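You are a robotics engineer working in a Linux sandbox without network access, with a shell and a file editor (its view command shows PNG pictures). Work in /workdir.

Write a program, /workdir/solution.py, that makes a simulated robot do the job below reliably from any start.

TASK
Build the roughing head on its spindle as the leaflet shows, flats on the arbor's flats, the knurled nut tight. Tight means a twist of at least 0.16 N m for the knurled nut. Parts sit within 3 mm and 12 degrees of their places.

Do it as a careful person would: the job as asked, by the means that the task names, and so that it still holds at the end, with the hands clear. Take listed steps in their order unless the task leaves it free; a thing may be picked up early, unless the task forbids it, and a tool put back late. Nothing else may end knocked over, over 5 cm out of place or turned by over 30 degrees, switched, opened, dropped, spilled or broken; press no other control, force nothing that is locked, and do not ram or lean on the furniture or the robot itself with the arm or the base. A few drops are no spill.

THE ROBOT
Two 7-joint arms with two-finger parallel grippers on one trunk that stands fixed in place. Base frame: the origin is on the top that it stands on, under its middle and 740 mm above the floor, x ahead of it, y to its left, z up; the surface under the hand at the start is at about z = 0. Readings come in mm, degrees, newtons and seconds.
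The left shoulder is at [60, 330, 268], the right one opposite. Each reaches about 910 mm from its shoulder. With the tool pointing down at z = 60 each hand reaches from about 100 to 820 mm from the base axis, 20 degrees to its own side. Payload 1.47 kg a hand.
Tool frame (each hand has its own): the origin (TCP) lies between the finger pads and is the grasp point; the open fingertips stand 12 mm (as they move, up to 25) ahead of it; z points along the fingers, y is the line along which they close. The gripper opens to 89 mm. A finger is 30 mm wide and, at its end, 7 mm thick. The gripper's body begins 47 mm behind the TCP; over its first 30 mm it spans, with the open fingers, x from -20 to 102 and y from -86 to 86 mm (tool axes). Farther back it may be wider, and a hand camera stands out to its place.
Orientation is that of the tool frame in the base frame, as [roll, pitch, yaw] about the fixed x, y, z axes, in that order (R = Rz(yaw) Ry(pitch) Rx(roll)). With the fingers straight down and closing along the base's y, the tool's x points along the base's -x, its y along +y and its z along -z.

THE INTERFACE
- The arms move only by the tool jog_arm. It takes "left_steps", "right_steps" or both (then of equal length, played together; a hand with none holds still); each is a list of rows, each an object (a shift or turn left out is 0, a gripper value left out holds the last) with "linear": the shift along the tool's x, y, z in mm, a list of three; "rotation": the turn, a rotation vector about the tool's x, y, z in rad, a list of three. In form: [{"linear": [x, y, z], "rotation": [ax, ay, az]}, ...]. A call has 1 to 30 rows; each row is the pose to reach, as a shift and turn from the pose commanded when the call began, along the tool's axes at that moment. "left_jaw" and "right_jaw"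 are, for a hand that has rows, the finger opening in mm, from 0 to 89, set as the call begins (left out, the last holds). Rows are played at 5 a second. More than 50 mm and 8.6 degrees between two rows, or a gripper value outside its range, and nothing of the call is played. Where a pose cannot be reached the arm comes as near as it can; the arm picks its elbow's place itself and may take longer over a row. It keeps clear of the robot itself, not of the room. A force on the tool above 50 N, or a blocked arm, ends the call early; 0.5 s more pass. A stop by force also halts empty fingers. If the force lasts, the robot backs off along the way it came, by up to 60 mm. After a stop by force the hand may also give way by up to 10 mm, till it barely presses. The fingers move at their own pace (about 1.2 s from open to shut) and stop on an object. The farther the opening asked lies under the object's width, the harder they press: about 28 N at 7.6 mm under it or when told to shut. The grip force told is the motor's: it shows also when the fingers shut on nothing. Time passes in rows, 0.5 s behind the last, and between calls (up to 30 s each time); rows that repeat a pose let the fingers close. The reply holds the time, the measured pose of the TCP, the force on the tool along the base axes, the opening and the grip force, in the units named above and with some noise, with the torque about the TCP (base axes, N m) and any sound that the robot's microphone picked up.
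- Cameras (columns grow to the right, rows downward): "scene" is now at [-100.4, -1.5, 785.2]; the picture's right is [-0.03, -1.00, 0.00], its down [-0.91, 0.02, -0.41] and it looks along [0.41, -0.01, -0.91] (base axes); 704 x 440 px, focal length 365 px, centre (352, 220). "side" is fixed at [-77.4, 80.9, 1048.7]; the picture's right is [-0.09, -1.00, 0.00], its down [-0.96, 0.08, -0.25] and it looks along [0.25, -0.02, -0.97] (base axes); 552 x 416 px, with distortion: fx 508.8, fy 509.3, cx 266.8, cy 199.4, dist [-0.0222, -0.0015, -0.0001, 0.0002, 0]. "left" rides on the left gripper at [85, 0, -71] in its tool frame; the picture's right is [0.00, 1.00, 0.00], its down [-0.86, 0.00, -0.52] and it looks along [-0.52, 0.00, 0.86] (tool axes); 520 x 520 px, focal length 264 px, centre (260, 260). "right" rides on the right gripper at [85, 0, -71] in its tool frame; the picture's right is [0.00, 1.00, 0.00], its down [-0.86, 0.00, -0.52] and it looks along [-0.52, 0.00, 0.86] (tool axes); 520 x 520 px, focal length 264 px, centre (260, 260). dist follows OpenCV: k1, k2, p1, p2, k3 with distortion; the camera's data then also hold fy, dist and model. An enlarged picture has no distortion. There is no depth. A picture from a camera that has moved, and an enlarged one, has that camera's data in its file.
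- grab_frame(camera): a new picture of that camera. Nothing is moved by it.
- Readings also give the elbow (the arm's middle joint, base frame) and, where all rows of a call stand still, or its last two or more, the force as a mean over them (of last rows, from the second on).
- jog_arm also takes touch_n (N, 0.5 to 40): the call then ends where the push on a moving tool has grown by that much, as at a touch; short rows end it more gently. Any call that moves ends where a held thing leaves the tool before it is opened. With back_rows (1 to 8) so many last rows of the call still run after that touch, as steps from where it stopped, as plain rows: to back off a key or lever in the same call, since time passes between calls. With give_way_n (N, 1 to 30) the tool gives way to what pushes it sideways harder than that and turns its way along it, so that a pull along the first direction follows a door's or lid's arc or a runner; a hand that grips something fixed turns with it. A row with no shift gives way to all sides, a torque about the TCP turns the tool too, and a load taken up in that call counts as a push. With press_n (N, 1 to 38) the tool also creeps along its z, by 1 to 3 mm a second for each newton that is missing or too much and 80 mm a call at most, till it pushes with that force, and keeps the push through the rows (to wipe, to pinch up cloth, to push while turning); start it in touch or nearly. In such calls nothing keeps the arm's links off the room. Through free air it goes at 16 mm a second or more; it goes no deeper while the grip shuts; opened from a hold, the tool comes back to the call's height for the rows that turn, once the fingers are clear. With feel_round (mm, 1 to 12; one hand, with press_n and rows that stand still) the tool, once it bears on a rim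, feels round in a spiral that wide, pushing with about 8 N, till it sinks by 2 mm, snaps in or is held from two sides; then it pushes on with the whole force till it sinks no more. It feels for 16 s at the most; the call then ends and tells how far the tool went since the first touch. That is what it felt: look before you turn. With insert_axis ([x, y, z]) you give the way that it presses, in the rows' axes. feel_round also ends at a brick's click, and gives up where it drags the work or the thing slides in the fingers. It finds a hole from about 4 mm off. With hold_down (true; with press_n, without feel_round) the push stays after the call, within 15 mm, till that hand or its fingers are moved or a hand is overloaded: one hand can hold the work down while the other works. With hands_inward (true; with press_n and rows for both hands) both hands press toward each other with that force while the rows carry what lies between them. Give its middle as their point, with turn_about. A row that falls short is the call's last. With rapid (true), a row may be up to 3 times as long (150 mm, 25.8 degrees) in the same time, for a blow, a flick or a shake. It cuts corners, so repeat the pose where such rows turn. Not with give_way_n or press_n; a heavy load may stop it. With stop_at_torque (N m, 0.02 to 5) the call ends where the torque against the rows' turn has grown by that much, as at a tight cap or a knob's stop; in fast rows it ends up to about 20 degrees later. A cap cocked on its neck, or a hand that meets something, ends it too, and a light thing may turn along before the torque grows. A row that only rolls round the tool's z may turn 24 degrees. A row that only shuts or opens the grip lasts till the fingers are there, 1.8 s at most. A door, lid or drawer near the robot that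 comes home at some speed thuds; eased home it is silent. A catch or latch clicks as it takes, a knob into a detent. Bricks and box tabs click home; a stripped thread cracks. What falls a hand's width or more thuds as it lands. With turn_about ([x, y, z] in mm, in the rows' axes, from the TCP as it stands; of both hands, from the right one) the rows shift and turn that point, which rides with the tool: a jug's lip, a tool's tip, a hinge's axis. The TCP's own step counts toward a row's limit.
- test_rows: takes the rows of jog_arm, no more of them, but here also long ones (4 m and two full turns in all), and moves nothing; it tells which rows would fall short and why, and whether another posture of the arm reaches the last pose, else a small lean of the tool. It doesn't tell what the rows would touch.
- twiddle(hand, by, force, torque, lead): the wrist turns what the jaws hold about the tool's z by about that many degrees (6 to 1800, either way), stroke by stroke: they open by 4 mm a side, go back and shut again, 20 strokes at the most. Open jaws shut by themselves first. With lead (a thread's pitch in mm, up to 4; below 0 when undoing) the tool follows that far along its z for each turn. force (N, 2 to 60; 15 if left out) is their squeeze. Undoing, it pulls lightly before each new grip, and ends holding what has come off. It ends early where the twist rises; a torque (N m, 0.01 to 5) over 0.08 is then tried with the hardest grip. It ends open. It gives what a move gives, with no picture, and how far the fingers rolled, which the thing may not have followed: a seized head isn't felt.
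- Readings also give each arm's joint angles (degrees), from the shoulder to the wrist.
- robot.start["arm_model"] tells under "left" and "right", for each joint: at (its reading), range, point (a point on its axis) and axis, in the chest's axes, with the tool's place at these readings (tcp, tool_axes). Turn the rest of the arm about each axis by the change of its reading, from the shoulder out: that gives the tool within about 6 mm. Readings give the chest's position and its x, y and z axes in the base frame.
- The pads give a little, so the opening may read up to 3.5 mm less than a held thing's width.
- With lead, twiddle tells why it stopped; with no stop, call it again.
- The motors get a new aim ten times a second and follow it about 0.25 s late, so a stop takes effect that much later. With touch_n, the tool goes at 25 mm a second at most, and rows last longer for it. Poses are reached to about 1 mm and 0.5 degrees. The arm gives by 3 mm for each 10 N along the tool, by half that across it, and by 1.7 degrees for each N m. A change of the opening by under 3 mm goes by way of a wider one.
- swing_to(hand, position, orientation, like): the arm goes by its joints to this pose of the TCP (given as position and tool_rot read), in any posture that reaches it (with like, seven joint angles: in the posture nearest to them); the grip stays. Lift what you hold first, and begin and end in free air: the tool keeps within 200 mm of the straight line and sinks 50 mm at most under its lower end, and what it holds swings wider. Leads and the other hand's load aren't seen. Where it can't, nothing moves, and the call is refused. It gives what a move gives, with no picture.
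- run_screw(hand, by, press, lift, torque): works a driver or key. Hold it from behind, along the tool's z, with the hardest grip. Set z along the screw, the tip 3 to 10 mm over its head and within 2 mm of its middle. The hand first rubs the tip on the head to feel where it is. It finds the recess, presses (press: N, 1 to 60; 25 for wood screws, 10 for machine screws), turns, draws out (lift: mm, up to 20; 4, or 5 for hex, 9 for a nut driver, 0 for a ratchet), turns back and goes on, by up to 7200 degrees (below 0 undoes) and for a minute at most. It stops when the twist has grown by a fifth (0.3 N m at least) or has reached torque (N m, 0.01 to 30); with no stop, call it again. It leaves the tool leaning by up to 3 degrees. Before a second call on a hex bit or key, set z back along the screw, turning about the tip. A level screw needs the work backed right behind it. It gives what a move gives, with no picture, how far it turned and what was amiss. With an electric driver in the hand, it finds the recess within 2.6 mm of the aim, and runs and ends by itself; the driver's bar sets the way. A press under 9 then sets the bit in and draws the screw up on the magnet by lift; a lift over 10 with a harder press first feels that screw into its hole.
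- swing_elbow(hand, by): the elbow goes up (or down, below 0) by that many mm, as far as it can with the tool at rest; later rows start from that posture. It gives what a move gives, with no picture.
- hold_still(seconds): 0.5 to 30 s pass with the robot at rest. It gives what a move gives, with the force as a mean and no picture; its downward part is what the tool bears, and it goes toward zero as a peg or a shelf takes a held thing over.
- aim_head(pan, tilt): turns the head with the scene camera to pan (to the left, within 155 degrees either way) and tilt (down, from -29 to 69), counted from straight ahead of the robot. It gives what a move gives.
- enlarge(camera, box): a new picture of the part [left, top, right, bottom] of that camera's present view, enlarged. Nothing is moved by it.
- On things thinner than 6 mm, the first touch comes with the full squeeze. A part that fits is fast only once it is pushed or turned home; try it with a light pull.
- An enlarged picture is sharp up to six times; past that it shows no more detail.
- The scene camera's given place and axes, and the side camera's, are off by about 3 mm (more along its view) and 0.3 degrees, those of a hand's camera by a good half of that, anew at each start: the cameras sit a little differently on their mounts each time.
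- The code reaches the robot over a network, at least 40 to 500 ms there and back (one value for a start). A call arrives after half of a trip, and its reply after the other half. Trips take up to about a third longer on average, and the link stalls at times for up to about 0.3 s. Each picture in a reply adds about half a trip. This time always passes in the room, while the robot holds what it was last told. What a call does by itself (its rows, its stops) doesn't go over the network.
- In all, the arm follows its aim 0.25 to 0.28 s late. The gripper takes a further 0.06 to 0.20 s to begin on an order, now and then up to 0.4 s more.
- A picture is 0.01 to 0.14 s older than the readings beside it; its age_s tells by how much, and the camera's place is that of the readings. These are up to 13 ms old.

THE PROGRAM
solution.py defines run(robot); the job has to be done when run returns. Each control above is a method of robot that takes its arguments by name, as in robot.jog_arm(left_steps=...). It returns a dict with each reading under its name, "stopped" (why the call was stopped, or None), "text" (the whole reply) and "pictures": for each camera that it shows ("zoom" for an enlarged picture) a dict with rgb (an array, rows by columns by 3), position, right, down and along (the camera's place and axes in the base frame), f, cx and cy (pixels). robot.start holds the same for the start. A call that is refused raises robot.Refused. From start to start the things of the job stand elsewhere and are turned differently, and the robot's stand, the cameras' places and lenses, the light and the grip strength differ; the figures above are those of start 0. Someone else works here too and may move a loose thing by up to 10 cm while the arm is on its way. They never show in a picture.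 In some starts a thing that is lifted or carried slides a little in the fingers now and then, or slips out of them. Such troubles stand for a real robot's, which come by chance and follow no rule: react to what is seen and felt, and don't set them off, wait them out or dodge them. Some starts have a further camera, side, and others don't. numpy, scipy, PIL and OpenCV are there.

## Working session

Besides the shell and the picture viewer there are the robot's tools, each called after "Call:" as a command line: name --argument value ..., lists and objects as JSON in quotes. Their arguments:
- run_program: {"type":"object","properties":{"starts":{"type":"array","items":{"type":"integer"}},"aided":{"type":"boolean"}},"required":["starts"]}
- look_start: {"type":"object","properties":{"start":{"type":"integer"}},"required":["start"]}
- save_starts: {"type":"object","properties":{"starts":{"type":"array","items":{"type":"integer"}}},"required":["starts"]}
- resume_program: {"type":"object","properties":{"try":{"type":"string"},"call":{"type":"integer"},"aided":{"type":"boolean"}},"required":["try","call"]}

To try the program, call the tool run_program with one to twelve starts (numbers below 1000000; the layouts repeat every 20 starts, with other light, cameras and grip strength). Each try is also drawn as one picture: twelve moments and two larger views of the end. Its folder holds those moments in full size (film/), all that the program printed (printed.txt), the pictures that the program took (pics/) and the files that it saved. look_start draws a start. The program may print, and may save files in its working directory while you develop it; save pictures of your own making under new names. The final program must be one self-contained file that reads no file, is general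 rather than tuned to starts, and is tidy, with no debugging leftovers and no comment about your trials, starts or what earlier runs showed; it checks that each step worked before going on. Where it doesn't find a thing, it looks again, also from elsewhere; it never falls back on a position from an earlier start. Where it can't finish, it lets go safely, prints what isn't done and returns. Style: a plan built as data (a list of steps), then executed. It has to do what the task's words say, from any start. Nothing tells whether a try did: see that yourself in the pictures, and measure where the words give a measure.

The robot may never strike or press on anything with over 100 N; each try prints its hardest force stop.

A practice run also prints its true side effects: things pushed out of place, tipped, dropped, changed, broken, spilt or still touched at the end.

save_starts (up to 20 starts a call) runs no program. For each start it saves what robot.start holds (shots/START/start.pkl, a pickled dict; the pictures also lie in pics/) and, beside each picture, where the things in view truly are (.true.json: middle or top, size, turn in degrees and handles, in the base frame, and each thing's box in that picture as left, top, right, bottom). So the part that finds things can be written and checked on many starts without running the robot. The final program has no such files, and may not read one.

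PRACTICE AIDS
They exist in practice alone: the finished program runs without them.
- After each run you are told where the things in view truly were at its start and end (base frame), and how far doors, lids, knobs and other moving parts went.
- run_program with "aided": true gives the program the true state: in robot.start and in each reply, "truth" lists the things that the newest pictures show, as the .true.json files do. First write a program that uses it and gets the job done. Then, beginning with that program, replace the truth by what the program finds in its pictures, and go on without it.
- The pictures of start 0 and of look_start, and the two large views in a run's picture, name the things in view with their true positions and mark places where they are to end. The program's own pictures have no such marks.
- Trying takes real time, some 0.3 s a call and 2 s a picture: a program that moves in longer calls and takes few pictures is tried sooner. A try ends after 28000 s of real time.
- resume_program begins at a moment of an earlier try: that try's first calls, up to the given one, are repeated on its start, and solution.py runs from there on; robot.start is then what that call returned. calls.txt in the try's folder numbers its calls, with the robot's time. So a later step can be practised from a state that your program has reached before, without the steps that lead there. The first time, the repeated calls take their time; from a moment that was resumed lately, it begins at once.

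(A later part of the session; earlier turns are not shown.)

```bash
cd /workdir && cat src/14_edges.py src/16_fit.py
```

```text
# ------------------------------------------------------------------ fitting outlines to pictures
# An outline is an array (n, 2, 3): points on a thing's edges, each with a second one just along the edge.

def arc(radius, z, count, start=0.0, end=360.0, centre=(0.0, 0.0)):
    angles = start + (np.arange(count) + 0.5) * (end - start) / count
    return at_height(centre, z) + radius * heading(angles[:, None] + [0.0, 0.2])


def line(start, end, count):
    shares = (np.arange(count)[:, None] + [0.5, 0.51]) / count
    return np.array(start) + shares[..., None] * np.subtract(end, start)


def edge_normals(pixels):
    along = pixels[..., 1, :] - pixels[..., 0, :]
    return along[..., ::-1] * [1, -1] / (np.linalg.norm(along, axis=-1, keepdims=True) + 1e-9)


def nearest_edges(view, pixels, reach):
    """Across each outline point: the picture's edge, its normal, and whether there is one."""
    normals = edge_normals(pixels)
    offsets = np.arange(-reach - 1.0, reach + 1.01, 0.5)
    across = pixels[:, :1] + offsets[:, None] * normals[:, None]
    along = normals[:, None, ::-1] * [1, -1]
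    profile = sum(cv2.remap(view.smooth, (across + k * along).astype(np.float32), None, cv2.INTER_CUBIC)
                  for k in (-2, -1, 0, 1, 2)) / 5
    slope = np.linalg.norm(profile[:, 2:] - profile[:, :-2], axis=-1)
    peaks = (slope[:, 1:-1] >= slope[:, :-2]) & (slope[:, 1:-1] >= slope[:, 2:])
    merit = np.sqrt(slope[:, 1:-1]) * peaks * np.exp(-(offsets[2:-2] / reach) ** 2)
    best, rows = merit.argmax(1) + 1, np.arange(len(pixels))
    before, top, after = (slope[rows, best + k] for k in (-1, 0, 1))
    offset = offsets[best + 1] + 0.25 * np.clip((after - before) / (2 * top - before - after + 1e-6), -1, 1)
    found = (merit.max(1) > 1.5) & view.shows(pixels[:, 0], reach + 3)
    return pixels[:, 0] + offset[:, None] * normals, normals, found


def edge_support(view, outlines, shifts, grain):
    """For each of the outlines, moved by each of the shifts: from 0 to 1, how well it lies along edges."""
    blur = 0.6 * grain * view.f / np.linalg.norm(outlines[0][0, 0] - view.camera.origin)
    soft = cv2.GaussianBlur(view.log, (0, 0), max(blur, 0.8))
    dx, dy = (cv2.Sobel(soft, cv2.CV_32F, *way) * max(blur, 0.8) / 8 for way in ((1, 0), (0, 1)))
    slope = np.sqrt((dx * dx + dy * dy).sum(-1))
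    doubled = np.dstack([(dx * dx - dy * dy).sum(-1), (2 * dx * dy).sum(-1)]) / (slope * (slope + 0.05) + 1e-9)[..., None]
    doubled, support = doubled.astype(np.float32), []
    offsets = (shifts @ view.camera.axes).T[..., None].astype(np.float32)
    for outline in outlines:
        nx, ny = edge_normals(view.pixels(outline)).T.astype(np.float32)
        x, y, z = view.camera.inner(outline[:, 0]).T[:, None].astype(np.float32) + offsets
        scale, (cx, cy) = np.float32(view.f) / np.maximum(z, 10), view.centre.astype(np.float32)
        found = cv2.remap(doubled, cx + scale * x, cy + scale * y, cv2.INTER_LINEAR)
        support.append(np.maximum(found[..., 0] * (nx * nx - ny * ny) + found[..., 1] * (2 * nx * ny), 0).mean(1))
    return np.array(support)


def level_shifts(reach, step, heights=(0.0,)):
    span = np.arange(-reach, reach + step / 2, step)
    return np.stack(np.meshgrid(span, span, heights), -1).reshape(-1, 3)


def fit_outlines(views, project, guess, spread, reaches, tolerance=1.5):
    """Adjusts the values so that the outlines, as project(values) draws them in each view, lie on edges.

    Returns the values and, for each view, which outline points met an edge."""
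    values = guess = np.array(guess, float)
    for reach in reaches:
        edges = [nearest_edges(view, pixels, reach) for view, pixels in zip(views, project(values))]

        def gaps(trial):
            return [((pixels[:, 0] - edge) * normals).sum(-1)
                    for pixels, (edge, normals, _) in zip(project(trial), edges)]

        def misfit(trial):
            gap = np.concatenate([gap[found] for gap, (_, _, found) in zip(gaps(trial), edges)])
            soft = max(0.6, reach / 6)
            return np.r_[np.sign(gap) * soft * np.sqrt(np.log1p((gap / soft) ** 2)), (trial - guess) / spread]

        values = least_squares(misfit, values, x_scale=spread, max_nfev=15).x
    return values, [found & (np.abs(gap) < tolerance) for gap, (_, _, found) in zip(gaps(values), edges)]


# ------------------------------------------------------------------ measuring a part

BORE_RADIUS, BORE_FLAT, NUT_BORE = 6.55, 5.1, 4.3
LEVEL = 6.0     # a part that tilts by less lies flat


def bore_outline(part):
    if not part.keyed:
        return arc(NUT_BORE, 0, 32)
    corner = np.degrees(np.arcsin(BORE_FLAT / BORE_RADIUS)) - 5
    x = np.sqrt(BORE_RADIUS ** 2 - BORE_FLAT ** 2) - 0.5
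    return np.concatenate([arc(BORE_RADIUS, 0, 8, end - corner, end + corner) for end in (0, 180)]
                          + [line((-x, y, 0), (x, y, 0), 8) for y in (-BORE_FLAT, BORE_FLAT)])


def along_flats(view, frame):
    """The frame turned so that the bore's flats, averaged along its x, come out sharpest."""
    across = np.arange(-0.8, 0.81, 0.05)
    strips = table_grid(np.arange(-3.4, 3.41, 0.1), np.r_[across - BORE_FLAT, across + BORE_FLAT], 0.0)
    turned = [frame @ Frame.level([0, 0, 0], yaw) for yaw in np.arange(-9, 9.1, 0.25)]
    profiles = np.array([view.colours(trial.outer(strips))[0].mean(0) for trial in turned])
    sharpness = (np.diff(profiles.reshape(len(turned), 2, -1, 3), axis=2) ** 2).sum((2, 3))
    return turned[np.sqrt(sharpness).sum(1).argmax()]


def fit_part(view, part, about, reach, heights=(0.0,)):
    """The part's frame, looked for within `reach` of a frame and at these heights over it, or None."""
    face, bore = arc(part.face, 0, 48), bore_outline(part)
    shifts = level_shifts(reach, 0.7, heights) @ about.axes.T
    rims = edge_support(view, [about.outer(face)], shifts, 0.7)[0]
    likely = np.argsort(-rims)[:300]
    yaws = np.arange(0, 180, 7.5) if part.keyed else [0.0]
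    turned = [about @ Frame.level([0, 0, 0], yaw) for yaw in yaws]
    support = rims[likely] + edge_support(view, [frame.outer(bore) for frame in turned], shifts[likely], 0.7)
    k, n = np.unravel_index(support.argmax(), support.shape)
    rough, outline = turned[k].shifted(shifts[likely[n]]), np.concatenate([face, bore])
    grain = view.f / np.linalg.norm(rough.origin - view.camera.origin)
    change, (met,) = fit_outlines([view], lambda change: [view.pixels(rough.nudged(change).outer(outline))], np.zeros(6),
                                  np.array([2, 2, 3, 3, 3, 8]),
                                  [max(3.0, grain * mm) for mm in (1.0, 0.6, 0.35, 0.25)], max(1.5, 0.3 * grain))
    fit_part.last = (rough.nudged(change), outline, met, support.max())  # DEV
    frame = rough.nudged(change)
    if met[:len(face)].mean() < 0.5 or met[len(face):].mean() < 0.65:
        return None
    if part.keyed:
        return along_flats(view, frame)
    collar = edge_support(view, [frame.outer(arc(COLLAR_RADIUS, 0, 32))], level_shifts(0.5, 0.5), 0.5).max()
    fit_part.collar = collar  # DEV
    return frame if collar < 0.2 else None


def fit_lying_part(view, part, place):
    """The frame of a part that lies about here, flat on the table and right way up, or None."""
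    frame = fit_part(view, part, Frame.level(place, 0), 11)
    if frame is None or abs(frame.origin[2] - part.height) > 5 or frame.tilt > LEVEL:
        return None
    ray = frame.origin - view.camera.origin
    return Frame.level(frame.origin + ray * (part.height - frame.origin[2]) / ray[2], frame.yaw)


def solid_outline(part, frame, eye):
    """The edges of a part that show from a point, in the part's frame."""
    eye = frame.inner(eye)
    bore = (BORE_RADIUS + BORE_FLAT) / 2 if part.keyed else NUT_BORE
    face = 0.0 if eye[2] > 0 else -part.height
    pieces = [arc(radius, face, 14) for radius in (bore, part.face) if radius < part.radius - 3]
    for radius, top, bottom in part.drums:
        pieces += [arc(radius, z, int(radius) + 12) for z in (top, bottom)]
        for side in (-1, 1):
            edge = radius * heading(bearing(eye) + side * np.degrees(np.arccos(min(radius / apart(eye, (0, 0)), 1))))
            pieces.append(line(at_height(edge, top), at_height(edge, bottom), int((top - bottom) / 3)))
    outline = np.concatenate(pieces)
    ray = (eye - outline[:, :1]) / np.linalg.norm(eye)
    x, y, z = np.moveaxis(outline[:, :1] + np.linspace(1, 30, 30)[:, None] * ray, -1, 0)
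    hidden = sum((np.hypot(x, y) < radius) & (bottom < z) & (z < top) for radius, top, bottom in part.drums)
    return outline[~hidden.any(1)]


def solid_merit(views, part, frames, shifts, grain):
    """For each frame, moved by each shift: how much of the pictures' edges the part would explain there."""
    merit = 0
    for view in views:
        outlines = [frame.outer(solid_outline(part, frame, view.camera.origin)) for frame in frames]
        merit += (edge_support(view, outlines, shifts, grain) - 0.2) * np.sqrt([[len(outline) / 64] for outline in outlines])
    return merit / len(views)


def refine_solid(views, part, frame):
    grain = views[0].f / np.linalg.norm(frame.origin - views[0].camera.origin)
    for reaches in ((3.0, 2.0), (1.3, 0.8)):
        outlines = [solid_outline(part, frame, view.camera.origin) for view in views]

        def project(change):
            return [view.pixels(frame.nudged(change).outer(outline)) for view, outline in zip(views, outlines)]

        frame = frame.nudged(fit_outlines(views, project, np.zeros(6), np.array([4, 4, 4, 12, 12, 0.1]),
                                          [max(3.0, grain * mm) for mm in reaches])[0])
    return frame


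def fit_tumbled_part(views, part, place):
    """The frame of a part that lies, leans or stands anyhow about here, or None."""
    frames = []
    for tilt in range(0, 91 if part.keyed else 181, 15):
        for towards in np.linspace(0, 360, int(24 * np.sin(np.radians(tilt))) + 1, endpoint=False):
            frame = Frame(np.zeros(3), turn(tilt * heading(towards)))
            frames.append(frame.shifted(at_height(place - part.middle(frame), -part.lowest(frame))))
    shifts = level_shifts(24, 2.0, (0.0, 4.0, 8.0))
    merit = solid_merit(views, part, frames, shifts, part.radius / 10)
    frames = [refine_solid(views, part, frames[k].shifted(shifts[merit[k].argmax()])) for k in np.argsort(-merit.max(1))[:8]]
    merit = np.mean([solid_merit([view], part, frames, level_shifts(1, 0.5), 0.8).max(1) for view in views], 0)
    merit *= [-3 < part.lowest(frame) < 15 for frame in frames]
    fit_tumbled_part.last = sorted(zip(merit, frames), key=lambda fit: -fit[0])  # DEV
    frame = frames[merit.argmax()]
    if part.keyed and frame.tilt > 90:
        frame = frame.nudged([0, 0, -part.height, 180, 0, 0])
    return frame if merit.max() > 0.2 else None


# ------------------------------------------------------------------ measuring the spindle

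SHOULDER, ARBOR_TIP = 117.0, 133.8      # heights where the flats end and where the thread ends
THREAD_START = 126.5                    # the nut's underside where its thread takes
THREAD_PITCH = 1.25
NUT_TORQUE = 0.28                       # N m, with a margin over the 0.16 that counts as tight


def spindle_outline(eye):
    """The spindle's edges that show from a point in its frame."""
    pieces = [arc(21.8, 56.2, 30, bearing(eye) + 100, bearing(eye) + 260), arc(11.55, 70.0, 30), arc(2.95, ARBOR_TIP, 16)]
    for side in (-1, 1):
        pieces += [line((-55, 43.9 * side, 7.8), (55, 43.9 * side, 7.8), 16),
                   line((58.95 * side, -40, 7.8), (58.95 * side, 40, 7.8), 12)]
        pieces += [arc(4.75, 9.7, 12, centre=(48.8 * side, y)) for y in (-33.85, 33.85)]
    outline = np.concatenate(pieces)
    start = outline[:, :1]
    x, y, z = np.moveaxis(start + np.linspace(0.003, 0.6, 120)[:, None] * (eye - start), -1, 0)
    hidden = (np.abs(x) < 34) & (np.abs(y) < 31) & (z < 36)
    for radius, top, above in ((21, 57, 60), (25, 60, 40), (11, 69, 69), (6.5, 132, 100)):
        hidden |= (np.hypot(x, y) < radius) & (z < top) & (start[..., 2] < above)
    return outline[~hidden.any(1)]


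def fit_spindle(views, rough):
    """From views all round the bare spindle: its frame and how the camera sits on its mount, or None."""
    outlines = [spindle_outline(rough.inner(view.told.origin)) for view in views]
    shifts, yaws = level_shifts(15, 1.0), np.arange(-12, 12.1, 1.5)
    turned = [rough @ Frame.level([0, 0, 0], yaw) for yaw in yaws]
    support = np.array([edge_support(view, [frame.outer(outline) for frame in turned], shifts, 1.0)
                        for view, outline in zip(views, outlines)])
    k = support.max(2).sum(0).argmax()
    seen = [turned[k].shifted(shift) for shift in shifts[support[:, k].argmax(1)]]
    marks = [view.pixels(frame.outer(outline[:, 0])) for view, frame, outline in zip(views, seen, outlines)]

    def project(values):
        frame = Frame.level(at_height(values, 0), values[2])
        return [view.pixels(frame.outer(outline), view.told.nudged(values[3:])) for view, outline in zip(views, outlines)]

    guess = np.r_[np.mean([frame.origin for frame in seen], 0)[:2], seen[0].yaw, np.zeros(6)]
    spread = np.array([5, 5, 3, 2, 2, 2, 0.25, 0.25, 0.25])
    guess = least_squares(lambda values: np.r_[np.concatenate([(pixels[:, 0] - mark).ravel() / 20 for pixels, mark in zip(
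        project(values), marks)]), values[3:] / spread[3:]], guess, x_scale=spread).x
    values, met = fit_outlines(views, project, guess, spread, (7, 5, 4, 3, 3))
    fit_spindle.last = (values, met, project(values))  # DEV
    if min(share.mean() for share in met) < 0.55:
        return None
    return Frame.level(at_height(values, 0), values[2]), values[3:]


def height_on_arbor(view, part, spindle):
    """How high the underside of this part is on the arbor, or None if its top face doesn't show there."""
    towards = bearing(view.camera.origin - spindle.origin)
    heights = np.arange(part.seat - 4, ARBOR_TIP + 2, 0.25)
    radii = [part.face] if part.keyed else [part.face, NUT_BORE]
    rims = [np.concatenate([arc(radius, part.height, 60, towards - 155, towards + 155, middle) for radius in radii])
            for middle in spindle.origin + np.linspace(-0.8, 0.8, 5)[:, None] * heading(towards + 90)]
    face = arc(part.face - 3, part.height, 24, towards - 140, towards + 140, spindle.origin)[:, 0]
    _, blue, red = shades(view.colours(face + UP * heights[:, None, None])[0] - np.median(view.log, (0, 1)))
    tinted = np.hypot(blue - part.tint[0], red - part.tint[1]) < 0.3 + 0.3 * np.hypot(*part.tint)
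    support = edge_support(view, rims, UP * heights[:, None], 0.5).max(0) * (tinted.mean(1) > 0.7)
    height_on_arbor.last = heights[support.argmax()], support.max(), support[np.abs(heights - heights[support.argmax()]) > 3].max()  # DEV
    return heights[support.argmax()] if support.max() > 0.2 else None
```

```bash
cd /workdir && cat src/20_room.py src/30_arm.py
```

```text
# ------------------------------------------------------------------ the hand and what stands in its way

CARRY_HEIGHT = 185.0        # the TCP's height at which a held part clears the arbor
WRIST = 247.0               # from the TCP back to the wrist
NEAREST, FARTHEST = 220.0, 750.0        # the wrist's reach from its arm's base
MOST_SLANT = 66.0           # of a held part that the hand can still lay flat
OPEN_GROUND = np.array([330.0, 0.0, 0.0])       # where neither arm is near the robot's body


def fingertips(opening):
    """How far the fingertips stand ahead of the TCP."""
    return np.interp(opening, (30, 36, 44, 58, 70, 89), (25.1, 24.6, 23.8, 21.5, 18.6, 12.7))


def hand_points(opening):
    tip = fingertips(opening)
    fingers = [(x, side * (opening / 2 + out), tip - back) for side in (-1, 1) for x in (-15, 0, 15)
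               for out, back in ((0, 0), (8, 0), (12, 25), (26, 45))]
    links = [(x, y, z) for x in (-20, 0, 20) for y in np.linspace(-86, 86, 9) for z in (-47, -77)]
    body = [(x, y, z) for x in (-40, 40) for y in np.linspace(-62, 62, 7) for z in (-77, -120)]
    camera = [(x, y, z) for x in (62, 82, 102) for y in (-21, 0, 21) for z in (-57, -78, -100)]
    wrist = [(*60 * heading(a)[:2], z) for a in range(0, 360, 45) for z in (-170, -WRIST)]
    return np.array(fingers + links + body + camera + wrist, float)


def hand_pose(point, yaw, lean=0.0):
    """The tool pointing down, its x towards `yaw`, with its top leaning that way."""
    return Frame(np.array(point, float), turn(UP * yaw) @ turn([0, lean, 0]) @ np.diag([1.0, -1.0, -1.0]))


def grasp_pose(part, frame, yaw, lean=0.0):
    """The tool with its fingertips round a part's rim, just clear of what the part rests on."""
    hand, middle = hand_pose([0, 0, 0], yaw, lean), part.middle(frame)
    off_middle = lean * (0.27 if frame.tilt < LEVEL else 0.1)
    tip_height = max(part.lowest(frame) + 1 + (15 - abs(off_middle)) * np.sin(np.radians(abs(lean))),
                     middle[2] - (2.5 if LEVEL < abs(wrap(frame.tilt, 180)) < 45 else 7.5))
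    return hand.shifted(at_height(middle, tip_height) - hand.outer([off_middle, 0, fingertips(2 * part.radius)]))


def slant(held):
    """How far the axis of a part, given in the tool's frame, is turned from upright towards the tool's x."""
    return wrap(np.degrees(np.arctan2(held.axes[0, 2], -held.axes[2, 2])) - 45) + 45


def laying_lean(held):
    """The tool's lean that puts a held part down so that it settles right way up, or else stands on its rim."""
    turned = slant(held)
    if abs(turned) <= MOST_SLANT:
        return np.clip(-turned, -40, 40)
    return np.clip(np.copysign(90, turned) - turned, -72, 40)


def drawn_back(pose, height):
    """The pose drawn back along the fingers, but never at a flat angle, till the TCP is at this height."""
    way = at_height(pose.axes[:, 2], min(pose.axes[2, 2], -1.6 * apart(pose.axes[:, 2], (0, 0))))
    return pose.shifted(way * (height - pose.origin[2]) / way[2])


@dataclass
class Block:
    frame: Frame
    half: tuple
    rounding: float = 0.0       # of its upright edges

    @staticmethod
    def post(place, radius, top):
        return Block(Frame.level(at_height(place, 0), 0), (radius, radius, top), radius)

    def distance(self, points):
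        beyond = np.abs(self.frame.inner(points)) - self.half
        flat, above = beyond[..., :2] + self.rounding, beyond[..., 2]
        aside = np.linalg.norm(np.maximum(flat, 0), axis=-1) + np.minimum(flat.max(-1), 0) - self.rounding
        return np.hypot(np.maximum(aside, 0), np.maximum(above, 0)) + np.minimum(np.maximum(aside, above), 0)


def clearance(blocks, poses, opening):
    points = np.concatenate([pose.outer(hand_points(opening)) for pose in poses])
    return min(block.distance(points).min() for block in blocks)


def spindle_blocks(spindle, built):
    posts = [(24, 60), (13, ARBOR_TIP)] + [(part.radius + 1, part.seat + part.height) for part in built]
    return [Block(spindle, (60, 45, 11)), Block(spindle, (34, 31, 36))] + [Block.post(spindle.origin, *post) for post in posts]


def leaflet_block(leaflet):
    length = BOARD_TOP / np.cos(np.radians(BOARD_LEAN))
    return Block(leaflet.nudged([0, 0, 0, 0, BOARD_LEAN, 0]).nudged([15, 0, length / 2, 0, 0, 0]),
                 (20, BOARD_HALF_WIDTH + 10, length / 2 + 5))


def wall_block(leaflet, spindle):
    """The bench's back wall stands behind the leaflet, square to the spindle's plate."""
    yaw = leaflet.yaw + wrap(spindle.yaw - leaflet.yaw, 90)
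    return Block(Frame.level(leaflet.origin + (BOARD_DEPTH - 10 + 500) * heading(yaw), yaw), (500, 2000, 2000))


def find_bins(view, height=72.0, step=5.0):
    """Blue bins on the table: the picture is blue both at their foot and at their rim."""
    xs, ys = np.arange(-150, 800, step), np.arange(-800, 800, step)
    blue = True
    for z in (5.0, height - 10):
        colours, seen = view.colours(table_grid(xs, ys, z))
        blue = blue & seen & (colours[..., 2] - colours[..., 0] > 0.65) & (colours[..., 2] - colours[..., 1] > 0.3)
    count, labels = cv2.connectedComponents(cv2.morphologyEx(blue.astype(np.uint8), cv2.MORPH_CLOSE, np.ones((3, 3))))
    patches = [table_grid(xs, ys, 0.0)[labels == k][:, :2].astype(np.float32) for k in range(1, count)]
    boxes = [cv2.minAreaRect(patch) for patch in patches if len(patch) * step ** 2 > 3500]
    return [Block(Frame.level(at_height(middle, 0), yaw), (size[0] / 2 + 8, size[1] / 2 + 8, height))
            for middle, size, yaw in boxes]


# ------------------------------------------------------------------ an arm

FELL_SHORT = "the arm fell short"


class Setback(Exception):
    """Something went wrong that another try may put right."""


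class Arm:
    """An arm that works with its elbow up and its wrist near the middle of its range."""

    MOST_TWIST = 150.0      # of the tool's x against the direction from the arm's base

    def __init__(self, robot, name):
        self.robot, self.name, self.reply = robot, name, robot.start
        self.side = 1 if name == "left" else -1
        self.base = at_height(np.add(robot.start["chest position"], robot.start["arm_model"][name]["point"][0]), 0)
        self.camera = View(robot.start["pictures"][name])
        self.lens = self.tool.inverse() @ self.camera.told
        self.mount = np.zeros(6)
        self.rest = None

    def reading(self, key):
        return self.reply[f"{self.name}_{key}"]

    @property
    def tool(self):
        axes = Rotation.from_euler("xyz", self.reading("tool_rot"), degrees=True).as_matrix()
        return Frame(np.array(self.reading("position"), float), axes)

    def azimuth(self, point):
        return bearing(point - self.base)

    def twist(self, pose):
        return wrap(pose.yaw - self.azimuth(pose.origin))

    def spans(self, pose):
        """Whether a pose lies in the arm's range, and neither straight behind its base nor beyond the trunk."""
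        wrist = pose.outer([0, 0, -WRIST])
        for point in (pose.origin, wrist):
            inward = -self.side * self.azimuth(point)
            if abs(inward) > 160 or 95 < inward < 120 and apart(point, self.base) > 260:
                return False
        return NEAREST <= apart(wrist, self.base) <= FARTHEST and abs(self.twist(pose)) <= self.MOST_TWIST

    def call(self, control, **arguments):
        """Works a control and tells why it stopped, if it did."""
        self.reply = getattr(self.robot, control)(**arguments)
        return self.reply["stopped"]

    def rows(self, way):
        steps = [self.tool.inverse() @ pose for pose in way]
        return {f"{self.name}_steps": [{"linear": step.origin.tolist(),
                                        "rotation": Rotation.from_matrix(step.axes).as_rotvec().tolist()} for step in steps]}

    def way(self, start, goal, stride=42.0):
        """Poses that lead to the goal. Between front and back they pass the gap between the trunk and the arm's base."""
        trunk, heights = self.azimuth(np.zeros(3)), (start.origin[2], goal.origin[2])
        if (self.azimuth(start.origin) - trunk) * (self.azimuth(goal.origin) - trunk) > 0 or min(heights) < CARRY_HEIGHT - 10:
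            return self.stretch(start, goal, stride)
        gap = hand_pose(self.base + 175 * heading(trunk) + UP * np.mean(heights), trunk + 60 * self.side)
        return self.stretch(start, gap, stride) + self.stretch(gap, goal, stride)

    def stretch(self, start, goal, stride):
        """Poses on the straight line to the goal, but round the robot's body and never through a joint's end stop."""
        shares = np.linspace(0, 1, 401)[:, None]

        def blend(measure):
            return (1 - shares) * measure(start) + shares * measure(goal)

        sweep = self.azimuth(goal.origin) - self.azimuth(start.origin)
        bend = max(abs(sweep) / 140, 1.0)
        chord = (1 - shares) * apart(start.origin, self.base) * heading(0.0) + shares * apart(goal.origin, self.base) * heading(sweep / bend)
        points = self.base + np.linalg.norm(chord, axis=1, keepdims=True) * heading(self.azimuth(start.origin) + bend * bearing(chord.T))
        points += UP * blend(lambda pose: pose.origin[2])
        for centre, radius in ((np.zeros(3), 190.0), (self.base * [1, -1, 1], 260.0), (self.base, NEAREST), (np.zeros(3), 150.0)):
            least = blend(lambda pose: min(radius, apart(pose.origin, centre)))
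            out = (points - centre) * [1, 1, 0]
            points += out * np.maximum(least / np.linalg.norm(out, axis=1, keepdims=True) - 1, 0)
        out = points - self.base
        tilts = blend(lambda pose: Rotation.from_matrix(turn(-UP * pose.yaw) @ pose.axes @ hand_pose(UP, 0).axes).as_rotvec())
        turns = Rotation.from_rotvec(UP * (bearing(out.T)[:, None] + blend(self.twist)), degrees=True) * Rotation.from_rotvec(tilts)
        effort = np.r_[0, np.cumsum(np.maximum(np.linalg.norm(np.diff(out, axis=0), axis=1) / stride,
                                               np.degrees((turns[:-1].inv() * turns[1:]).magnitude()) / 6.5) + 1e-6)]
        marks = np.searchsorted(effort, np.linspace(0, effort[-1], int(effort[-1]) + 2)[1:] - 1e-9)
        return [Frame(self.base + out[k], turns[int(k)].as_matrix() @ hand_pose(UP, 0).axes) for k in marks]

    def reaches(self, *poses):
        """Whether the arm can go through these poses in turn."""
        way = [pose for start, goal in zip((self.tool, *poses), poses) for pose in self.way(start, goal)]
        picks = np.unique(np.linspace(0, len(way) - 1, 30).round().astype(int))
        try:
            return "fall short" not in self.robot.test_rows(**self.rows([way[k] for k in picks]))["text"]
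        except self.robot.Refused:
            return False

    def follow(self, way, jaw=None, **options):
        """Goes through the poses and tells why it stopped, if it did."""
        if jaw is not None:
            options[f"{self.name}_jaw"] = float(jaw)
        for first in range(0, len(way), 24):
            rows = way[first:first + 24]
            stopped = self.call("jog_arm", **self.rows(rows), **options)
            if stopped and "left the tool" in stopped:
                raise Setback("the part slipped out of the fingers")
            if stopped:
                return stopped
            if "press_n" not in options and not self.tool.resembles(rows[-1], 6, 4):
                return FELL_SHORT
        return None

    def move(self, goal, jaw=None):
        stopped = self.follow(self.way(self.tool, goal), jaw)
        if stopped == FELL_SHORT:
            stopped = self.follow(self.way(self.tool, goal), jaw)
        if stopped:
            raise Setback(f"the {self.name} hand didn't get to its place: {stopped}")

    def shift_to(self, point):
        """Goes straight to a point without turning, and tells why it stopped, if it did."""
        rows = int(np.linalg.norm(point - self.tool.origin) / 42) + 1
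        return self.follow([Frame(step, self.tool.axes) for step in np.linspace(self.tool.origin, point, rows + 1)[1:]])

    def settle(self, goal, tolerance):
        """Goes to the goal and takes out what is left of the error."""
        for _ in range(3):
            if np.linalg.norm(self.tool.origin - goal.origin) > tolerance:
                self.move(goal)

    def press(self, force, seconds, **options):
        return self.follow([self.tool] * int(5 * seconds), press_n=force, **options)

    def feel_along(self, goal, force, stride):
        """Goes towards the goal till the tool meets something, and tells whether it stopped short."""
        return self.follow(self.way(self.tool, goal, stride), touch_n=force)

    def set_jaw(self, opening):
        self.follow([self.tool] * 3, opening)
        return self.reading("opening")

    def rise(self, height=CARRY_HEIGHT):
        """Draws the hand back up, and unwinds a wrist that is more than half a turn from straight ahead."""
        goal = drawn_back(self.tool, height).origin
        for _ in range(5):
            if self.tool.origin[2] < height - 6 and self.shift_to(goal) == FELL_SHORT and self.tool.origin[2] > 60:
                goal = goal + 35 * heading(bearing(OPEN_GROUND - goal))
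        if self.tool.origin[2] < height - 6:
            raise Setback(f"the {self.name} hand can't rise")
        roll = self.side * self.reading("joint angles")[6]
        if abs(roll - self.twist(self.tool)) > 180:
            self.follow([self.tool.nudged([0, 0, 0, 0, 0, np.sign(roll) * turned]) for turned in range(15, 151, 15)])

    def swing(self, pose):
        """Goes by the joints into the working posture, and tells whether it got there."""
        like = [-self.side * self.azimuth(pose.origin), -40, 0, 110, 0, 110, self.side * self.twist(pose)]
        angles = Rotation.from_matrix(pose.axes).as_euler("xyz", degrees=True)
        try:
            self.call("swing_to", hand=self.name, position=pose.origin.tolist(), orientation=angles.tolist(),
                      like=[float(angle) for angle in like])
        except self.robot.Refused:
            return False
        return np.linalg.norm(self.tool.origin - pose.origin) < 10

    def look(self, point=None, radius=0.0):
        """A picture from the hand's camera: the whole one, or enlarged to this radius round a point."""
        if point is None:
            return View(self.robot.grab_frame(camera=self.name)["pictures"][self.name], self.mount)
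        camera, size = (self.tool @ self.lens).nudged(self.mount), self.camera.rgb.shape[0]
        width = int(np.clip(2 * radius * self.camera.f / max(camera.inner(point)[2], 1.0), size / 6 + 1, size))
        left, top = np.clip(self.camera.pixels(point, camera) - width / 2, 0, size - width).astype(int).tolist()
        zoom = self.robot.enlarge(camera=self.name, box=[left, top, left + width, top + width])
        return View(zoom["pictures"]["zoom"], self.mount)
```

```bash
cd /workdir && cat src/40_job.py
```

```text
# ------------------------------------------------------------------ the work

class Job:
    """What is known of the bench, and the things that the robot does on it."""

    def __init__(self, robot):
        self.robot = robot
        self.arms = [Arm(robot, "left"), Arm(robot, "right")]
        self.arm = self.fitter = None       # the arm at work, and the one that builds the head
        self.leaflet = self.spindle = None
        self.furniture = []
        self.places = {}        # the middle of each loose part's top face
        self.misses = []        # (part, place) where a close look found no such part
        self.false_spindles = []
        self.tried_grasps = []
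        self.held = None        # the part in the hand, and its frame in the tool's
        self.built = []

    # ---- getting about

    def other(self, arm):
        return self.arms[arm is self.arms[0]]

    def obstacles(self, but=None):
        parts = [Block.post(place, part.radius + 2, part.height) for part, place in self.places.items() if part != but]
        trunk = [Block.post((0, 0), 58, 700), Block(Frame.level([20, 0, 110], 0), (58, 35, 35))]
        return self.furniture + spindle_blocks(self.spindle, self.built) + parts + trunk + [Block.post(arm.base, 68, 330) for arm in self.arms]

    def travel(self, goal, jaw=None):
        """Takes the working hand to a pose at carrying height or above, over the leaflet if need be."""
        arm = self.arm
        arm.rise()
        if clearance(self.furniture, arm.way(arm.tool, goal), 89) < min(15, clearance(self.furniture, [arm.tool, goal], 89) - 1):
            arm.rise(BOARD_TOP + 70)
            arm.move(drawn_back(goal, max(BOARD_TOP + 70, goal.origin[2])))
        arm.move(goal, jaw)

    def use(self, arm):
        """Puts this arm to work, or none, and the other to rest."""
        if self.arm not in (None, arm) and not self.arm.tool.resembles(self.arm.rest, 10, 5):
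            self.travel(self.arm.rest)
        self.arm = arm

    def rest_poses(self, arm):
        """Poses up and out of the way that an arm can swing to without passing near the wall."""
        start = np.array([apart(arm.tool.origin, arm.base), arm.azimuth(arm.tool.origin)])
        for radius, outward, height in ((380, 55, 480), (380, 80, 480), (300, 55, 500), (200, 20, 580), (200, 0, 580),
                                        (200, -20, 580), (200, -35, 580), (200, -50, 580)):
            sweep = [arm.base + r * heading(a) + UP * height for r, a in np.linspace(start, (radius, arm.side * outward), 8)[2:]]
            if min(block.distance(np.array(sweep)).min() for block in self.furniture) > 125:
                yield hand_pose(sweep[-1], arm.side * outward)

    def rest_arms(self):
        """Brings both arms into their working posture, up and out of the way."""
        for arm in self.arms:
            spot = arm.base + min(apart(arm.tool.origin, arm.base), 320.0) * heading(arm.azimuth(arm.tool.origin))
            arm.shift_to(at_height(arm.tool.origin, max(arm.tool.origin[2], 400)))
            arm.shift_to(at_height(spot, 470))
        for arm in self.arms * 2:
            arm.rest = arm.rest or next((pose for pose in self.rest_poses(arm) if arm.swing(pose)), None)
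        if any(arm.rest is None for arm in self.arms):
            raise Setback("an arm didn't get into its working posture")

    # ---- finding things

    def head_view(self):
        return View(self.robot.grab_frame(camera="scene")["pictures"]["scene"])

    def head_views(self):
        """Pictures with the head turned this way and that."""
        pan, tilt = self.robot.start["head pan, tilt"]
        views = []
        for aim in ((pan + 35, 55), (pan - 35, 55), (pan, tilt)):
            self.robot.aim_head(pan=float(aim[0]), tilt=float(aim[1]))
            views.append(self.head_view())
        return views

    def hand_views(self):
        """Pictures from both hands, from high over the bench."""
        views = []
        for arm in self.arms:
            for azimuth in arm.side * np.array([20, -25, -65]):
                pose = hand_pose(arm.base + 380 * heading(azimuth) + UP * 360, azimuth, -12)
                if clearance(self.furniture, [pose], 89) > 30:
                    self.use(arm)
                    if arm.reaches(pose):
                        self.travel(pose, 89)
                        views.append(arm.look())
        return views

    def find_fixtures(self, views):
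        score, leaflet = find_leaflet(views)
        spindles = [spindle for fit, spindle in find_spindles(views) if fit > 0.3
                    and leaflet.inner(spindle.origin)[0] < -60
                    and all(apart(spindle.origin, place) > 30 for place in self.false_spindles)]
        if score < 0.4 or not spindles:
            return False
        self.leaflet, self.spindle = leaflet, spindles[0]
        self.furniture = [leaflet_block(leaflet), wall_block(leaflet, self.spindle)]
        return True

    def chances(self, part, grid):
        """Weights for the table: more where the part last lay, none where it can't lie or was twice looked for in vain."""
        out = within(grid, (0, 0), 58) | (np.abs(self.spindle.inner(grid)[..., :2]) < (64, 49)).all(-1)
        out |= (self.leaflet.inner(grid)[..., 0] > -5) & (np.abs(self.leaflet.inner(grid)[..., 1]) < BOARD_HALF_WIDTH + 15)
        for block in self.furniture[1:]:
            out |= block.distance(grid) < 8
        for arm in self.arms:
            out |= within(grid, arm.base, 75)
        for other, place in self.places.items():
            if part == NUT and other != NUT:
                out |= within(grid, place, other.radius + 5)
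        misses = sum(within(grid, place, 15) for other, place in self.misses if other == part)
        stays = within(grid, self.places[part], 20) if part in self.places else 0
        return ~out * (misses < 2) * (1 + stays) / (1 + misses)

    def hidden(self, view, grid):
        """Where the leaflet, the spindle or the robot hides the table from a camera."""
        board = self.furniture[0]
        eye, spots = board.frame.inner(view.camera.origin), board.frame.inner(grid)
        share = (-15 - eye[0]) / (spots[..., :1] - eye[0] + 1e-6)
        out = (share[..., 0] > 0) & (share[..., 0] < 1) & (np.abs(eye + share * (spots - eye))[..., 1:] < board.half[1:]).all(-1)
        eye, middle = view.camera.origin, self.spindle.origin
        posts = [(middle, 30, 36), (middle, 22, 60), ((20, 0), 45, 145)] + [(arm.base, 50, 330) for arm in self.arms]
        for place, radius, top in posts + [(middle, part.radius, part.seat + part.height / 2) for part in self.built]:
            ray = (eye - grid)[..., :2] * min((top - SIGHT_HEIGHT) / (eye[2] - SIGHT_HEIGHT), 1)
            share = np.clip(((place[:2] - grid[..., :2]) * ray).sum(-1) / ((ray * ray).sum(-1) + 1e-6), 0, 1)
            out |= within(grid[..., :2] + share[..., None] * ray, place, radius)
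        return out

    def sight(self, views, parts, least, **where):
        """Notes where these parts lie, and where others clearly lie now. Returns those that don't show."""
        missing, loose = [], [part for part in PARTS if part in parts or part in self.places]
        for group in ([part for part in loose if part.keyed], [part for part in loose if not part.keyed]):
            found = sight_parts(views, group, self.chances, self.hidden, **where) if group else {}
            for part, (score, place) in found.items():
                if score > (least if part in parts else 0.75):
                    self.places[part] = at_height(place, part.height)
                elif part in parts:
                    missing.append(part)
        return missing

    def sight_near(self, part, place):
        """Looks for a part round about a place under the working hand, and tells whether it shows."""
        area = (place[0] - 150, place[0] + 150, place[1] - 150, place[1] + 150)
        return not self.sight([self.arm.look(place, 150)], [part], 0.1, area=area)

    def forget(self, part):
        self.misses.append((part, self.places.pop(part)))

    def search(self, parts):
        """Looks for parts all over the bench: with the head, then from many places with the hands as well."""
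        self.use(None)
        parts = self.sight([self.head_view()], parts, 0.45)
        if parts:
            parts = self.sight(self.head_views() + self.hand_views(), parts, 0.1)
        if parts:
            self.misses.clear()
            raise Setback(f"the {parts[0].name} is nowhere to be seen")

    def survey(self):
        """Finds the leaflet, the spindle and the parts, and picks the arm that builds the head."""
        views = [View(self.robot.start["pictures"][name]) for name in ("scene", "left", "right")]
        if not self.find_fixtures(views) and not self.find_fixtures(views[1:] + self.head_views()):
            raise Setback("the spindle or the leaflet is nowhere to be seen")
        if any(arm.rest is None for arm in self.arms):
            self.rest_arms()
        views.append(self.head_view())
        self.furniture += find_bins(views[-1])
        missing = self.sight(views, PARTS, 0.6)
        if missing:
            self.search(missing)

        def burden(arm):
            beyond = sum(apart(place, arm.base) > FARTHEST or apart(place, self.other(arm).base) < 215 for place in self.places.values())
            return beyond + abs(apart(self.spindle.origin, arm.base) - 430) / 250

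        self.fitter = min(self.arms, key=burden)

    def measure_spindle(self):
        """Looks at the bare spindle from all round, which also tells how the camera sits on the hand."""
        arm, views = self.fitter, []
        self.use(arm)
        for twists in ((-110, -85, -60), (-35, -20), (35, 20), (110, 85, 60)):
            poses = [hand_pose(at_height(self.spindle.origin, 198), arm.azimuth(self.spindle.origin) + twist) for twist in twists]
            pose = next((pose for pose in poses if clearance(self.furniture, [pose], 89) > 20 and arm.reaches(pose)), None)
            if pose:
                self.travel(pose, 89)
                views.append(arm.look(at_height(self.spindle.origin, 45), 92))
        fit = fit_spindle(views, self.spindle) if len(views) > 2 else None
        if fit is None:
            self.false_spindles.append(self.spindle.origin)
            self.use(None)
            self.find_fixtures(self.head_views() + views)
            raise Setback("the spindle didn't show clearly")
        self.spindle, arm.mount = fit

    # ---- picking up and putting down

    def choose_grasp(self, part, frame):
        """Puts an arm to work and returns the yaw and lean that take a part with most room to spare, or None."""
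        place, blocks, opening = frame.origin, self.obstacles(but=part), 2 * part.radius + 20
        leans = (0, 8, 14, 20) if frame.tilt > 120 else (0, 8, 14, 20, 26, 32, 38)
        if frame.tilt > LEVEL:
            leans += tuple(-lean for lean in leans[1:])
        options = []
        for arm, lean, twist in product(self.arms, leans, range(-140, 141, 10)):
            yaw = arm.azimuth(place) + twist
            pose = grasp_pose(part, frame, yaw, lean)
            if not arm.spans(pose) or abs(pose.axes[:, 1] @ frame.axes[:, 2]) > 0.11:
                continue
            room = clearance(blocks, [pose, drawn_back(pose, 100), drawn_back(pose, CARRY_HEIGHT)], opening)
            if room > -3:
                crowding = max(20 - room, 0) / 2 + max(6 - room, 0) * 3 + max(280 - apart(place, self.other(arm).base), 0) / 8 \
                    + max(250 - apart(pose.outer([0, 0, -WRIST]), arm.base), 0) / 3
                askew = abs(slant(pose.inverse() @ frame))
                detour = askew / 3 + 20 * (askew > MOST_SLANT) + 12 * (frame.tilt < LEVEL and (arm is not self.fitter or lean > 0))
                repeats = sum(pose.resembles(tried, 12, 25) for tried in self.tried_grasps)
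                options.append((abs(twist) / 30 + crowding + detour + 6 * repeats, arm, yaw, lean, pose))
        for _, arm, yaw, lean, pose in sorted(options, key=lambda option: option[0])[:80]:
            self.use(arm)
            if arm.reaches(drawn_back(pose, CARRY_HEIGHT), pose):
                self.tried_grasps.append(pose)
                return yaw, lean
        return None

    def hover(self, part, frame):
        """Brings an open hand high over a part. Returns the yaw and lean of the grasp, or None if there is none."""
        choice = self.choose_grasp(part, frame)
        if choice:
            self.travel(drawn_back(grasp_pose(part, frame, *choice), CARRY_HEIGHT), 2 * part.radius + 20)
        return choice

    def sink_towards(self, grasp):
        self.arm.move(drawn_back(grasp, grasp.origin[2] + 50))

    def look_round(self, part, place):
        """The frame of a part that may have tumbled, from three pictures taken high over it, or None."""
        arm, start = self.arm, self.arm.tool
        views, blocks = [arm.look(place, part.radius + 30)], self.obstacles(but=part)
        for roll, shift in ((50, 0), (-50, 0), (0, 60), (0, -60), (90, 0), (-90, 0)):
            pose = start.nudged([0, shift, 0, 0, 0, roll])
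            if len(views) < 3 and arm.spans(pose) and clearance(blocks, [pose], arm.reading("opening")) > 12 and arm.reaches(pose):
                arm.move(pose)
                views.append(arm.look(place, part.radius + 30))
        return fit_tumbled_part(views, part, place)

    def has_moved(self, part, place):
        return self.sight_near(part, place) and apart(place, self.places[part]) > 15

    def approach(self, part):
        """Brings a hand just over a part, wherever and however that now lies. Returns its frame and the grasp's yaw and lean."""
        for _ in range(8):
            if part not in self.places:
                self.search([part])
            place = self.places[part]
            choice = self.hover(part, Frame.level(place, 0))
            if choice:
                if self.has_moved(part, place):
                    continue
                place = self.places[part]
                self.sink_towards(grasp_pose(part, Frame.level(place, 0), *choice))
                frame = fit_lying_part(self.arm.look(place, part.face + 16), part, place)
                if frame:
                    return frame, choice
                self.arm.rise()
                if self.has_moved(part, place):
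                    continue
                frame = self.look_round(part, place)
                choice = frame and self.hover(part, frame)
            if choice:
                self.sink_towards(grasp_pose(part, frame, *choice))
                return frame, choice
            self.forget(part)
        raise Setback(f"no hand gets a clear view of the {part.name}")

    def grip(self, part, frame, grasp):
        arm = self.arm
        if arm.feel_along(grasp, 7, 8) in (None, FELL_SHORT) and arm.tool.origin[2] > grasp.origin[2] + 3:
            arm.feel_along(grasp, 7, 4)
        if arm.tool.origin[2] > grasp.origin[2] + 3.5:
            raise Setback(f"the fingers didn't get down round the {part.name}")
        arm.settle(grasp, 1.2)
        if not -4.5 < arm.set_jaw(2 * part.radius - 12) - 2 * part.radius < 2:
            raise Setback(f"the fingers didn't get hold of the {part.name}")
        self.places.pop(part, None)
        self.held = part, arm.tool.inverse() @ frame

    def release(self):
        part, self.held = self.held[0], None
        self.arm.set_jaw(2 * part.radius + 16)

    def measure_held(self):
        """Looks how the part sits in the fingers now, and returns its frame in the tool's."""
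        arm, (part, frame) = self.arm, self.held
        expected = arm.tool @ frame
        view = arm.look(expected.origin - 3 * UP, part.face + 14)
        found = fit_part(view, part, expected, 7, np.arange(-12, 4.1, 2))
        if found is None:
            raise Setback(f"the {part.name} doesn't show in the fingers")
        self.held = part, arm.lens @ view.told.inverse() @ found
        return self.held[1]

    def resting_at(self, spot, hand):
        """The hand, moved to where the held part or else a fingertip meets the table with the part over this spot."""
        part, frame = self.held
        lowest = min(part.lowest(hand @ frame), hand.outer(hand_points(2 * part.radius))[:, 2].min())
        return hand.shifted(at_height(spot - part.middle(hand @ frame), -lowest))

    def lay(self, pose):
        """Lowers the held part to the table and lets go."""
        arm, (part, frame) = self.arm, self.held
        for _ in range(2):
            if arm.tool.origin[2] > pose.origin[2] + 1.5:
                arm.feel_along(pose.shifted(-UP * 1.0), 4, 3)
        self.places[part] = at_height(part.middle(arm.tool @ frame), part.height)
        self.release()
        arm.rise()

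    def free_spots(self, part, blocks):
        """The roomiest spots that the fitting arm can reach from straight above, with their room."""
        spots = [(min(block.distance(spot) for block in blocks) - part.radius, spot)
                 for spot in table_grid(np.arange(160, 560, 30.0), np.arange(-360, 361, 30.0), 0.0).reshape(-1, 3)
                 if 270 < apart(spot, self.fitter.base) < 650 and self.leaflet.inner(spot)[0] < -90
                 and min(apart(spot, arm.base) for arm in self.arms) > 260 and apart(spot, self.spindle.origin) < 330]
        return sorted(spots, key=lambda spot: -spot[0])[:80]

    def set_down(self):
        """Puts the held part on a free spot: flat if the hand can lean far enough, else on its rim for a second grasp."""
        arm, (part, frame) = self.arm, self.held
        lean, blocks, options = laying_lean(frame), self.obstacles(but=part), []
        twists = range(-90, 91, 30) if lean > -45 else (-115, -100, -85, 85, 100, 115)
        for (room, spot), twist in product(self.free_spots(part, blocks), twists):
            yaw = arm.azimuth(spot) + twist
            poses = [self.resting_at(spot, hand_pose(spot, yaw, lean))]
            if abs(slant(frame)) > MOST_SLANT:
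                poses.append(grasp_pose(part, poses[0] @ frame, yaw, np.copysign(32, slant(frame))))
            if arm.spans(poses[0]):
                space = min(clearance(blocks, [pose, drawn_back(pose, 100), drawn_back(pose, CARRY_HEIGHT)], 2 * part.radius + 20)
                            + 10 * number for number, pose in enumerate(poses))
                if space > 5:
                    options.append((apart(spot, arm.tool.origin) / 20 + abs(twist) / 30 - min(room, 50) - min(space, 30), poses[0]))
        for _, pose in sorted(options, key=lambda option: option[0])[:40]:
            if arm.reaches(drawn_back(pose, CARRY_HEIGHT), pose):
                self.travel(drawn_back(pose, CARRY_HEIGHT))
                arm.move(drawn_back(pose, pose.origin[2] + 25))
                return self.lay(pose)
        raise Setback(f"there is no room to put the {part.name} down")

    def fetch(self, part):
        """Ends with the part right way up in the fitting hand, held from straight above."""
        for _ in range(6):
            frame, (yaw, lean) = self.approach(part)
            self.grip(part, frame, grasp_pose(part, frame, yaw, lean))
            self.arm.rise()
            if self.arm is self.fitter and not lean and frame.tilt < LEVEL:
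                return
            self.set_down()
        raise Setback(f"the {part.name} doesn't come to lie where the fitting arm can take it")

    # ---- building

    def holding_at(self, place, yaw):
        """The tool's pose that holds the part level, with the middle of its underside at this place."""
        part, frame = self.held
        return Frame.level(place + UP * part.height, yaw) @ frame.inverse()

    def part_yaw(self, tool_yaw):
        return tool_yaw - self.held[1].inverse().yaw

    def over_arbor(self, height, yaw):
        return self.holding_at(self.spindle.origin + UP * height, yaw)

    def held_height(self):
        part, frame = self.held
        return (self.arm.tool @ frame).origin[2] - part.height

    def bring_to_arbor(self):
        """Holds the part just over the arbor's tip, flats in line with the arbor's, and returns its yaw."""
        arm, part, height = self.arm, self.held[0], ARBOR_TIP + 26
        for _ in range(3):
            ahead = self.part_yaw(arm.azimuth(self.spindle.origin))
            yaws = [self.spindle.yaw, self.spindle.yaw + 180] if part.keyed else [ahead + 70, ahead + 40]
            yaw = next((yaw for yaw in sorted(yaws, key=lambda yaw: abs(wrap(yaw - ahead)) * part.keyed)
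                        if arm.reaches(self.over_arbor(height, yaw), self.over_arbor(part.seat, yaw))), None)
            if yaw is None:
                break
            self.travel(self.over_arbor(height, yaw))
            frame = self.measure_held()
            if abs(frame.origin[0]) > 11 or frame.axes[2, 2] > -np.cos(np.radians(12)):
                raise Setback(f"the {part.name} has slid too far in the fingers")
            now = (arm.tool @ frame).yaw
            if abs(wrap(yaw - now, 180)) < 15:
                yaw = now + wrap(yaw - now, 180)
                arm.move(self.over_arbor(ARBOR_TIP + 4, yaw))
                arm.settle(self.over_arbor(ARBOR_TIP + 3, yaw), 0.7)
                return yaw
        raise Setback(f"the arm can't turn the {part.name} to fit the arbor")

    def over_spindle(self, twist, height=CARRY_HEIGHT):
        return hand_pose(self.spindle.origin + UP * height, self.fitter.azimuth(self.spindle.origin) + twist)

    def look_at_arbor(self, part):
        """How high this part's underside is on the arbor, or None if it shows there from neither of two sides."""
        self.use(self.fitter)
        arm, middle = self.arm, self.spindle.origin
        arm.rise()
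        twist = arm.twist(arm.tool) if apart(arm.tool.origin, middle) < 10 else 0.0
        for pose in (self.over_spindle(twist), self.over_spindle(twist - np.copysign(50, twist))):
            if not arm.tool.resembles(pose, 10, 5) or arm.reading("opening") < 2 * part.radius:
                self.travel(pose, 2 * part.radius + 16)
            height = height_on_arbor(arm.look(middle + UP * (part.seat + part.height + ARBOR_TIP) / 2, 48), part, self.spindle)
            if height is not None:
                return height
        return None

    def lift_off(self, part, height):
        """Takes a part that hangs on the arbor off it again."""
        arm, frame = self.arm, self.spindle.shifted(UP * (height + part.height))
        grasp = grasp_pose(part, frame, arm.azimuth(frame.origin))
        self.travel(drawn_back(grasp, max(CARRY_HEIGHT, grasp.origin[2] + 25)), 2 * part.radius + 20)
        self.grip(part, frame, grasp)
        if arm.feel_along(self.over_arbor(ARBOR_TIP + 6, self.spindle.yaw), 15, 4):
            self.release()
            raise Setback(f"the {part.name} sticks on the arbor")

    def slide_on(self, part):
        """Takes the held part over the shoulder where the flats begin and down to its seat."""
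        arm, yaw = self.arm, self.bring_to_arbor()
        for tweak in (0, 0, 4, -4, 8, -8):
            if tweak:
                arm.move(self.over_arbor(self.held_height() + 3, yaw + tweak))
            arm.feel_along(self.over_arbor(SHOULDER - 6, yaw + tweak), 5, 2)
            if self.held_height() > SHOULDER - 4:
                arm.press(6, 1)
            if self.held_height() > SHOULDER - 4:
                arm.press(8, 0.6, feel_round=4)
            if self.held_height() <= SHOULDER - 4:
                break
        else:
            raise Setback(f"the {part.name} doesn't go over the arbor's flats")
        for _ in range(3):
            if self.held_height() > part.seat + 1.5:
                arm.press(8, 1 + (self.held_height() - part.seat) / 16)
        self.release()

    def start_nut(self, part):
        """Sets the held nut on the thread and turns it in a little."""
        arm, yaw = self.arm, self.bring_to_arbor()
        arm.feel_along(self.over_arbor(part.seat, yaw), 5, 2)
        arm.press(5, 1)
        if self.held_height() > THREAD_START + 3:
            arm.press(8, 0.6, feel_round=4)
        if self.held_height() > THREAD_START + 3:
            raise Setback("the nut doesn't go over the arbor's tip")
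        arm.follow([self.over_arbor(self.held_height(), yaw - turned) for turned in range(7, 141, 7)], press_n=5)
        self.release()

    def put_on(self, part):
        """Puts a part on the arbor: a flange or wheel down on its seat, the nut on the start of its thread."""
        work, highest = (self.slide_on, part.seat + 2.5) if part.keyed else (self.start_nut, THREAD_START + 2.5)
        height = None if part in self.places else self.look_at_arbor(part)
        if height is None or height > highest:
            if height is None:
                self.fetch(part)
            else:
                self.lift_off(part, height)
            work(part)
            height = self.look_at_arbor(part)
        if height is None or height > highest:
            raise Setback(f"the {part.name} isn't in its place on the arbor")
        self.built.append(part)

    def tighten(self, part):
        """Runs the nut down and tightens it, and checks that it bears on the flange."""
        arm, tight = self.fitter, False
        for _ in range(7):
            height = self.look_at_arbor(part)
            if height is None:
                raise Setback("the nut doesn't show on the arbor")
            if tight and height < part.seat + 2:
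                return
            grasp = grasp_pose(part, self.spindle.shifted(UP * (height + part.height)), self.over_spindle(45).yaw)
            arm.move(drawn_back(grasp, CARRY_HEIGHT), 2 * part.radius + 16)
            arm.feel_along(grasp, 7, 8)
            arm.settle(grasp, 0.8)
            stopped = arm.call("twiddle", hand=arm.name, by=1800, force=15, torque=NUT_TORQUE, lead=THREAD_PITCH)
            tight = "rose to the torque" in (stopped or "")
        raise Setback("the nut doesn't come tight on the flange")

    def withdraw(self):
        self.use(None)

    # ---- setbacks

    def recover(self):
        """Frees the working hand and lifts it; a part that it still holds is put down on the table."""
        arm = self.arm
        if arm is None:
            return
        if self.held and arm.reading("opening") > 2 * self.held[0].radius - 6:
            arm.rise()
            self.set_down()
        elif self.held:
            part, self.held = self.held[0], None
            arm.rise()
            arm.set_jaw(89)
            self.sight_near(part, at_height(arm.tool.origin, 0))
        elif arm.tool.origin[2] < CARRY_HEIGHT - 5:
            arm.set_jaw(min(arm.reading("opening") + 12, 89))
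            arm.rise()

    def let_go(self):
        """Lowers a part that couldn't be put anywhere else right where the hand is."""
        if self.held:
            self.lay(self.resting_at((self.arm.tool @ self.held[1]).origin, self.arm.tool))

    def attempt(self, action, *arguments):
        """Does something, and tells whether it worked."""
        try:
            action(self, *arguments)
        except (Setback, self.robot.Refused) as setback:
            print(f"Setback: {setback}")
            return False
        return True
```

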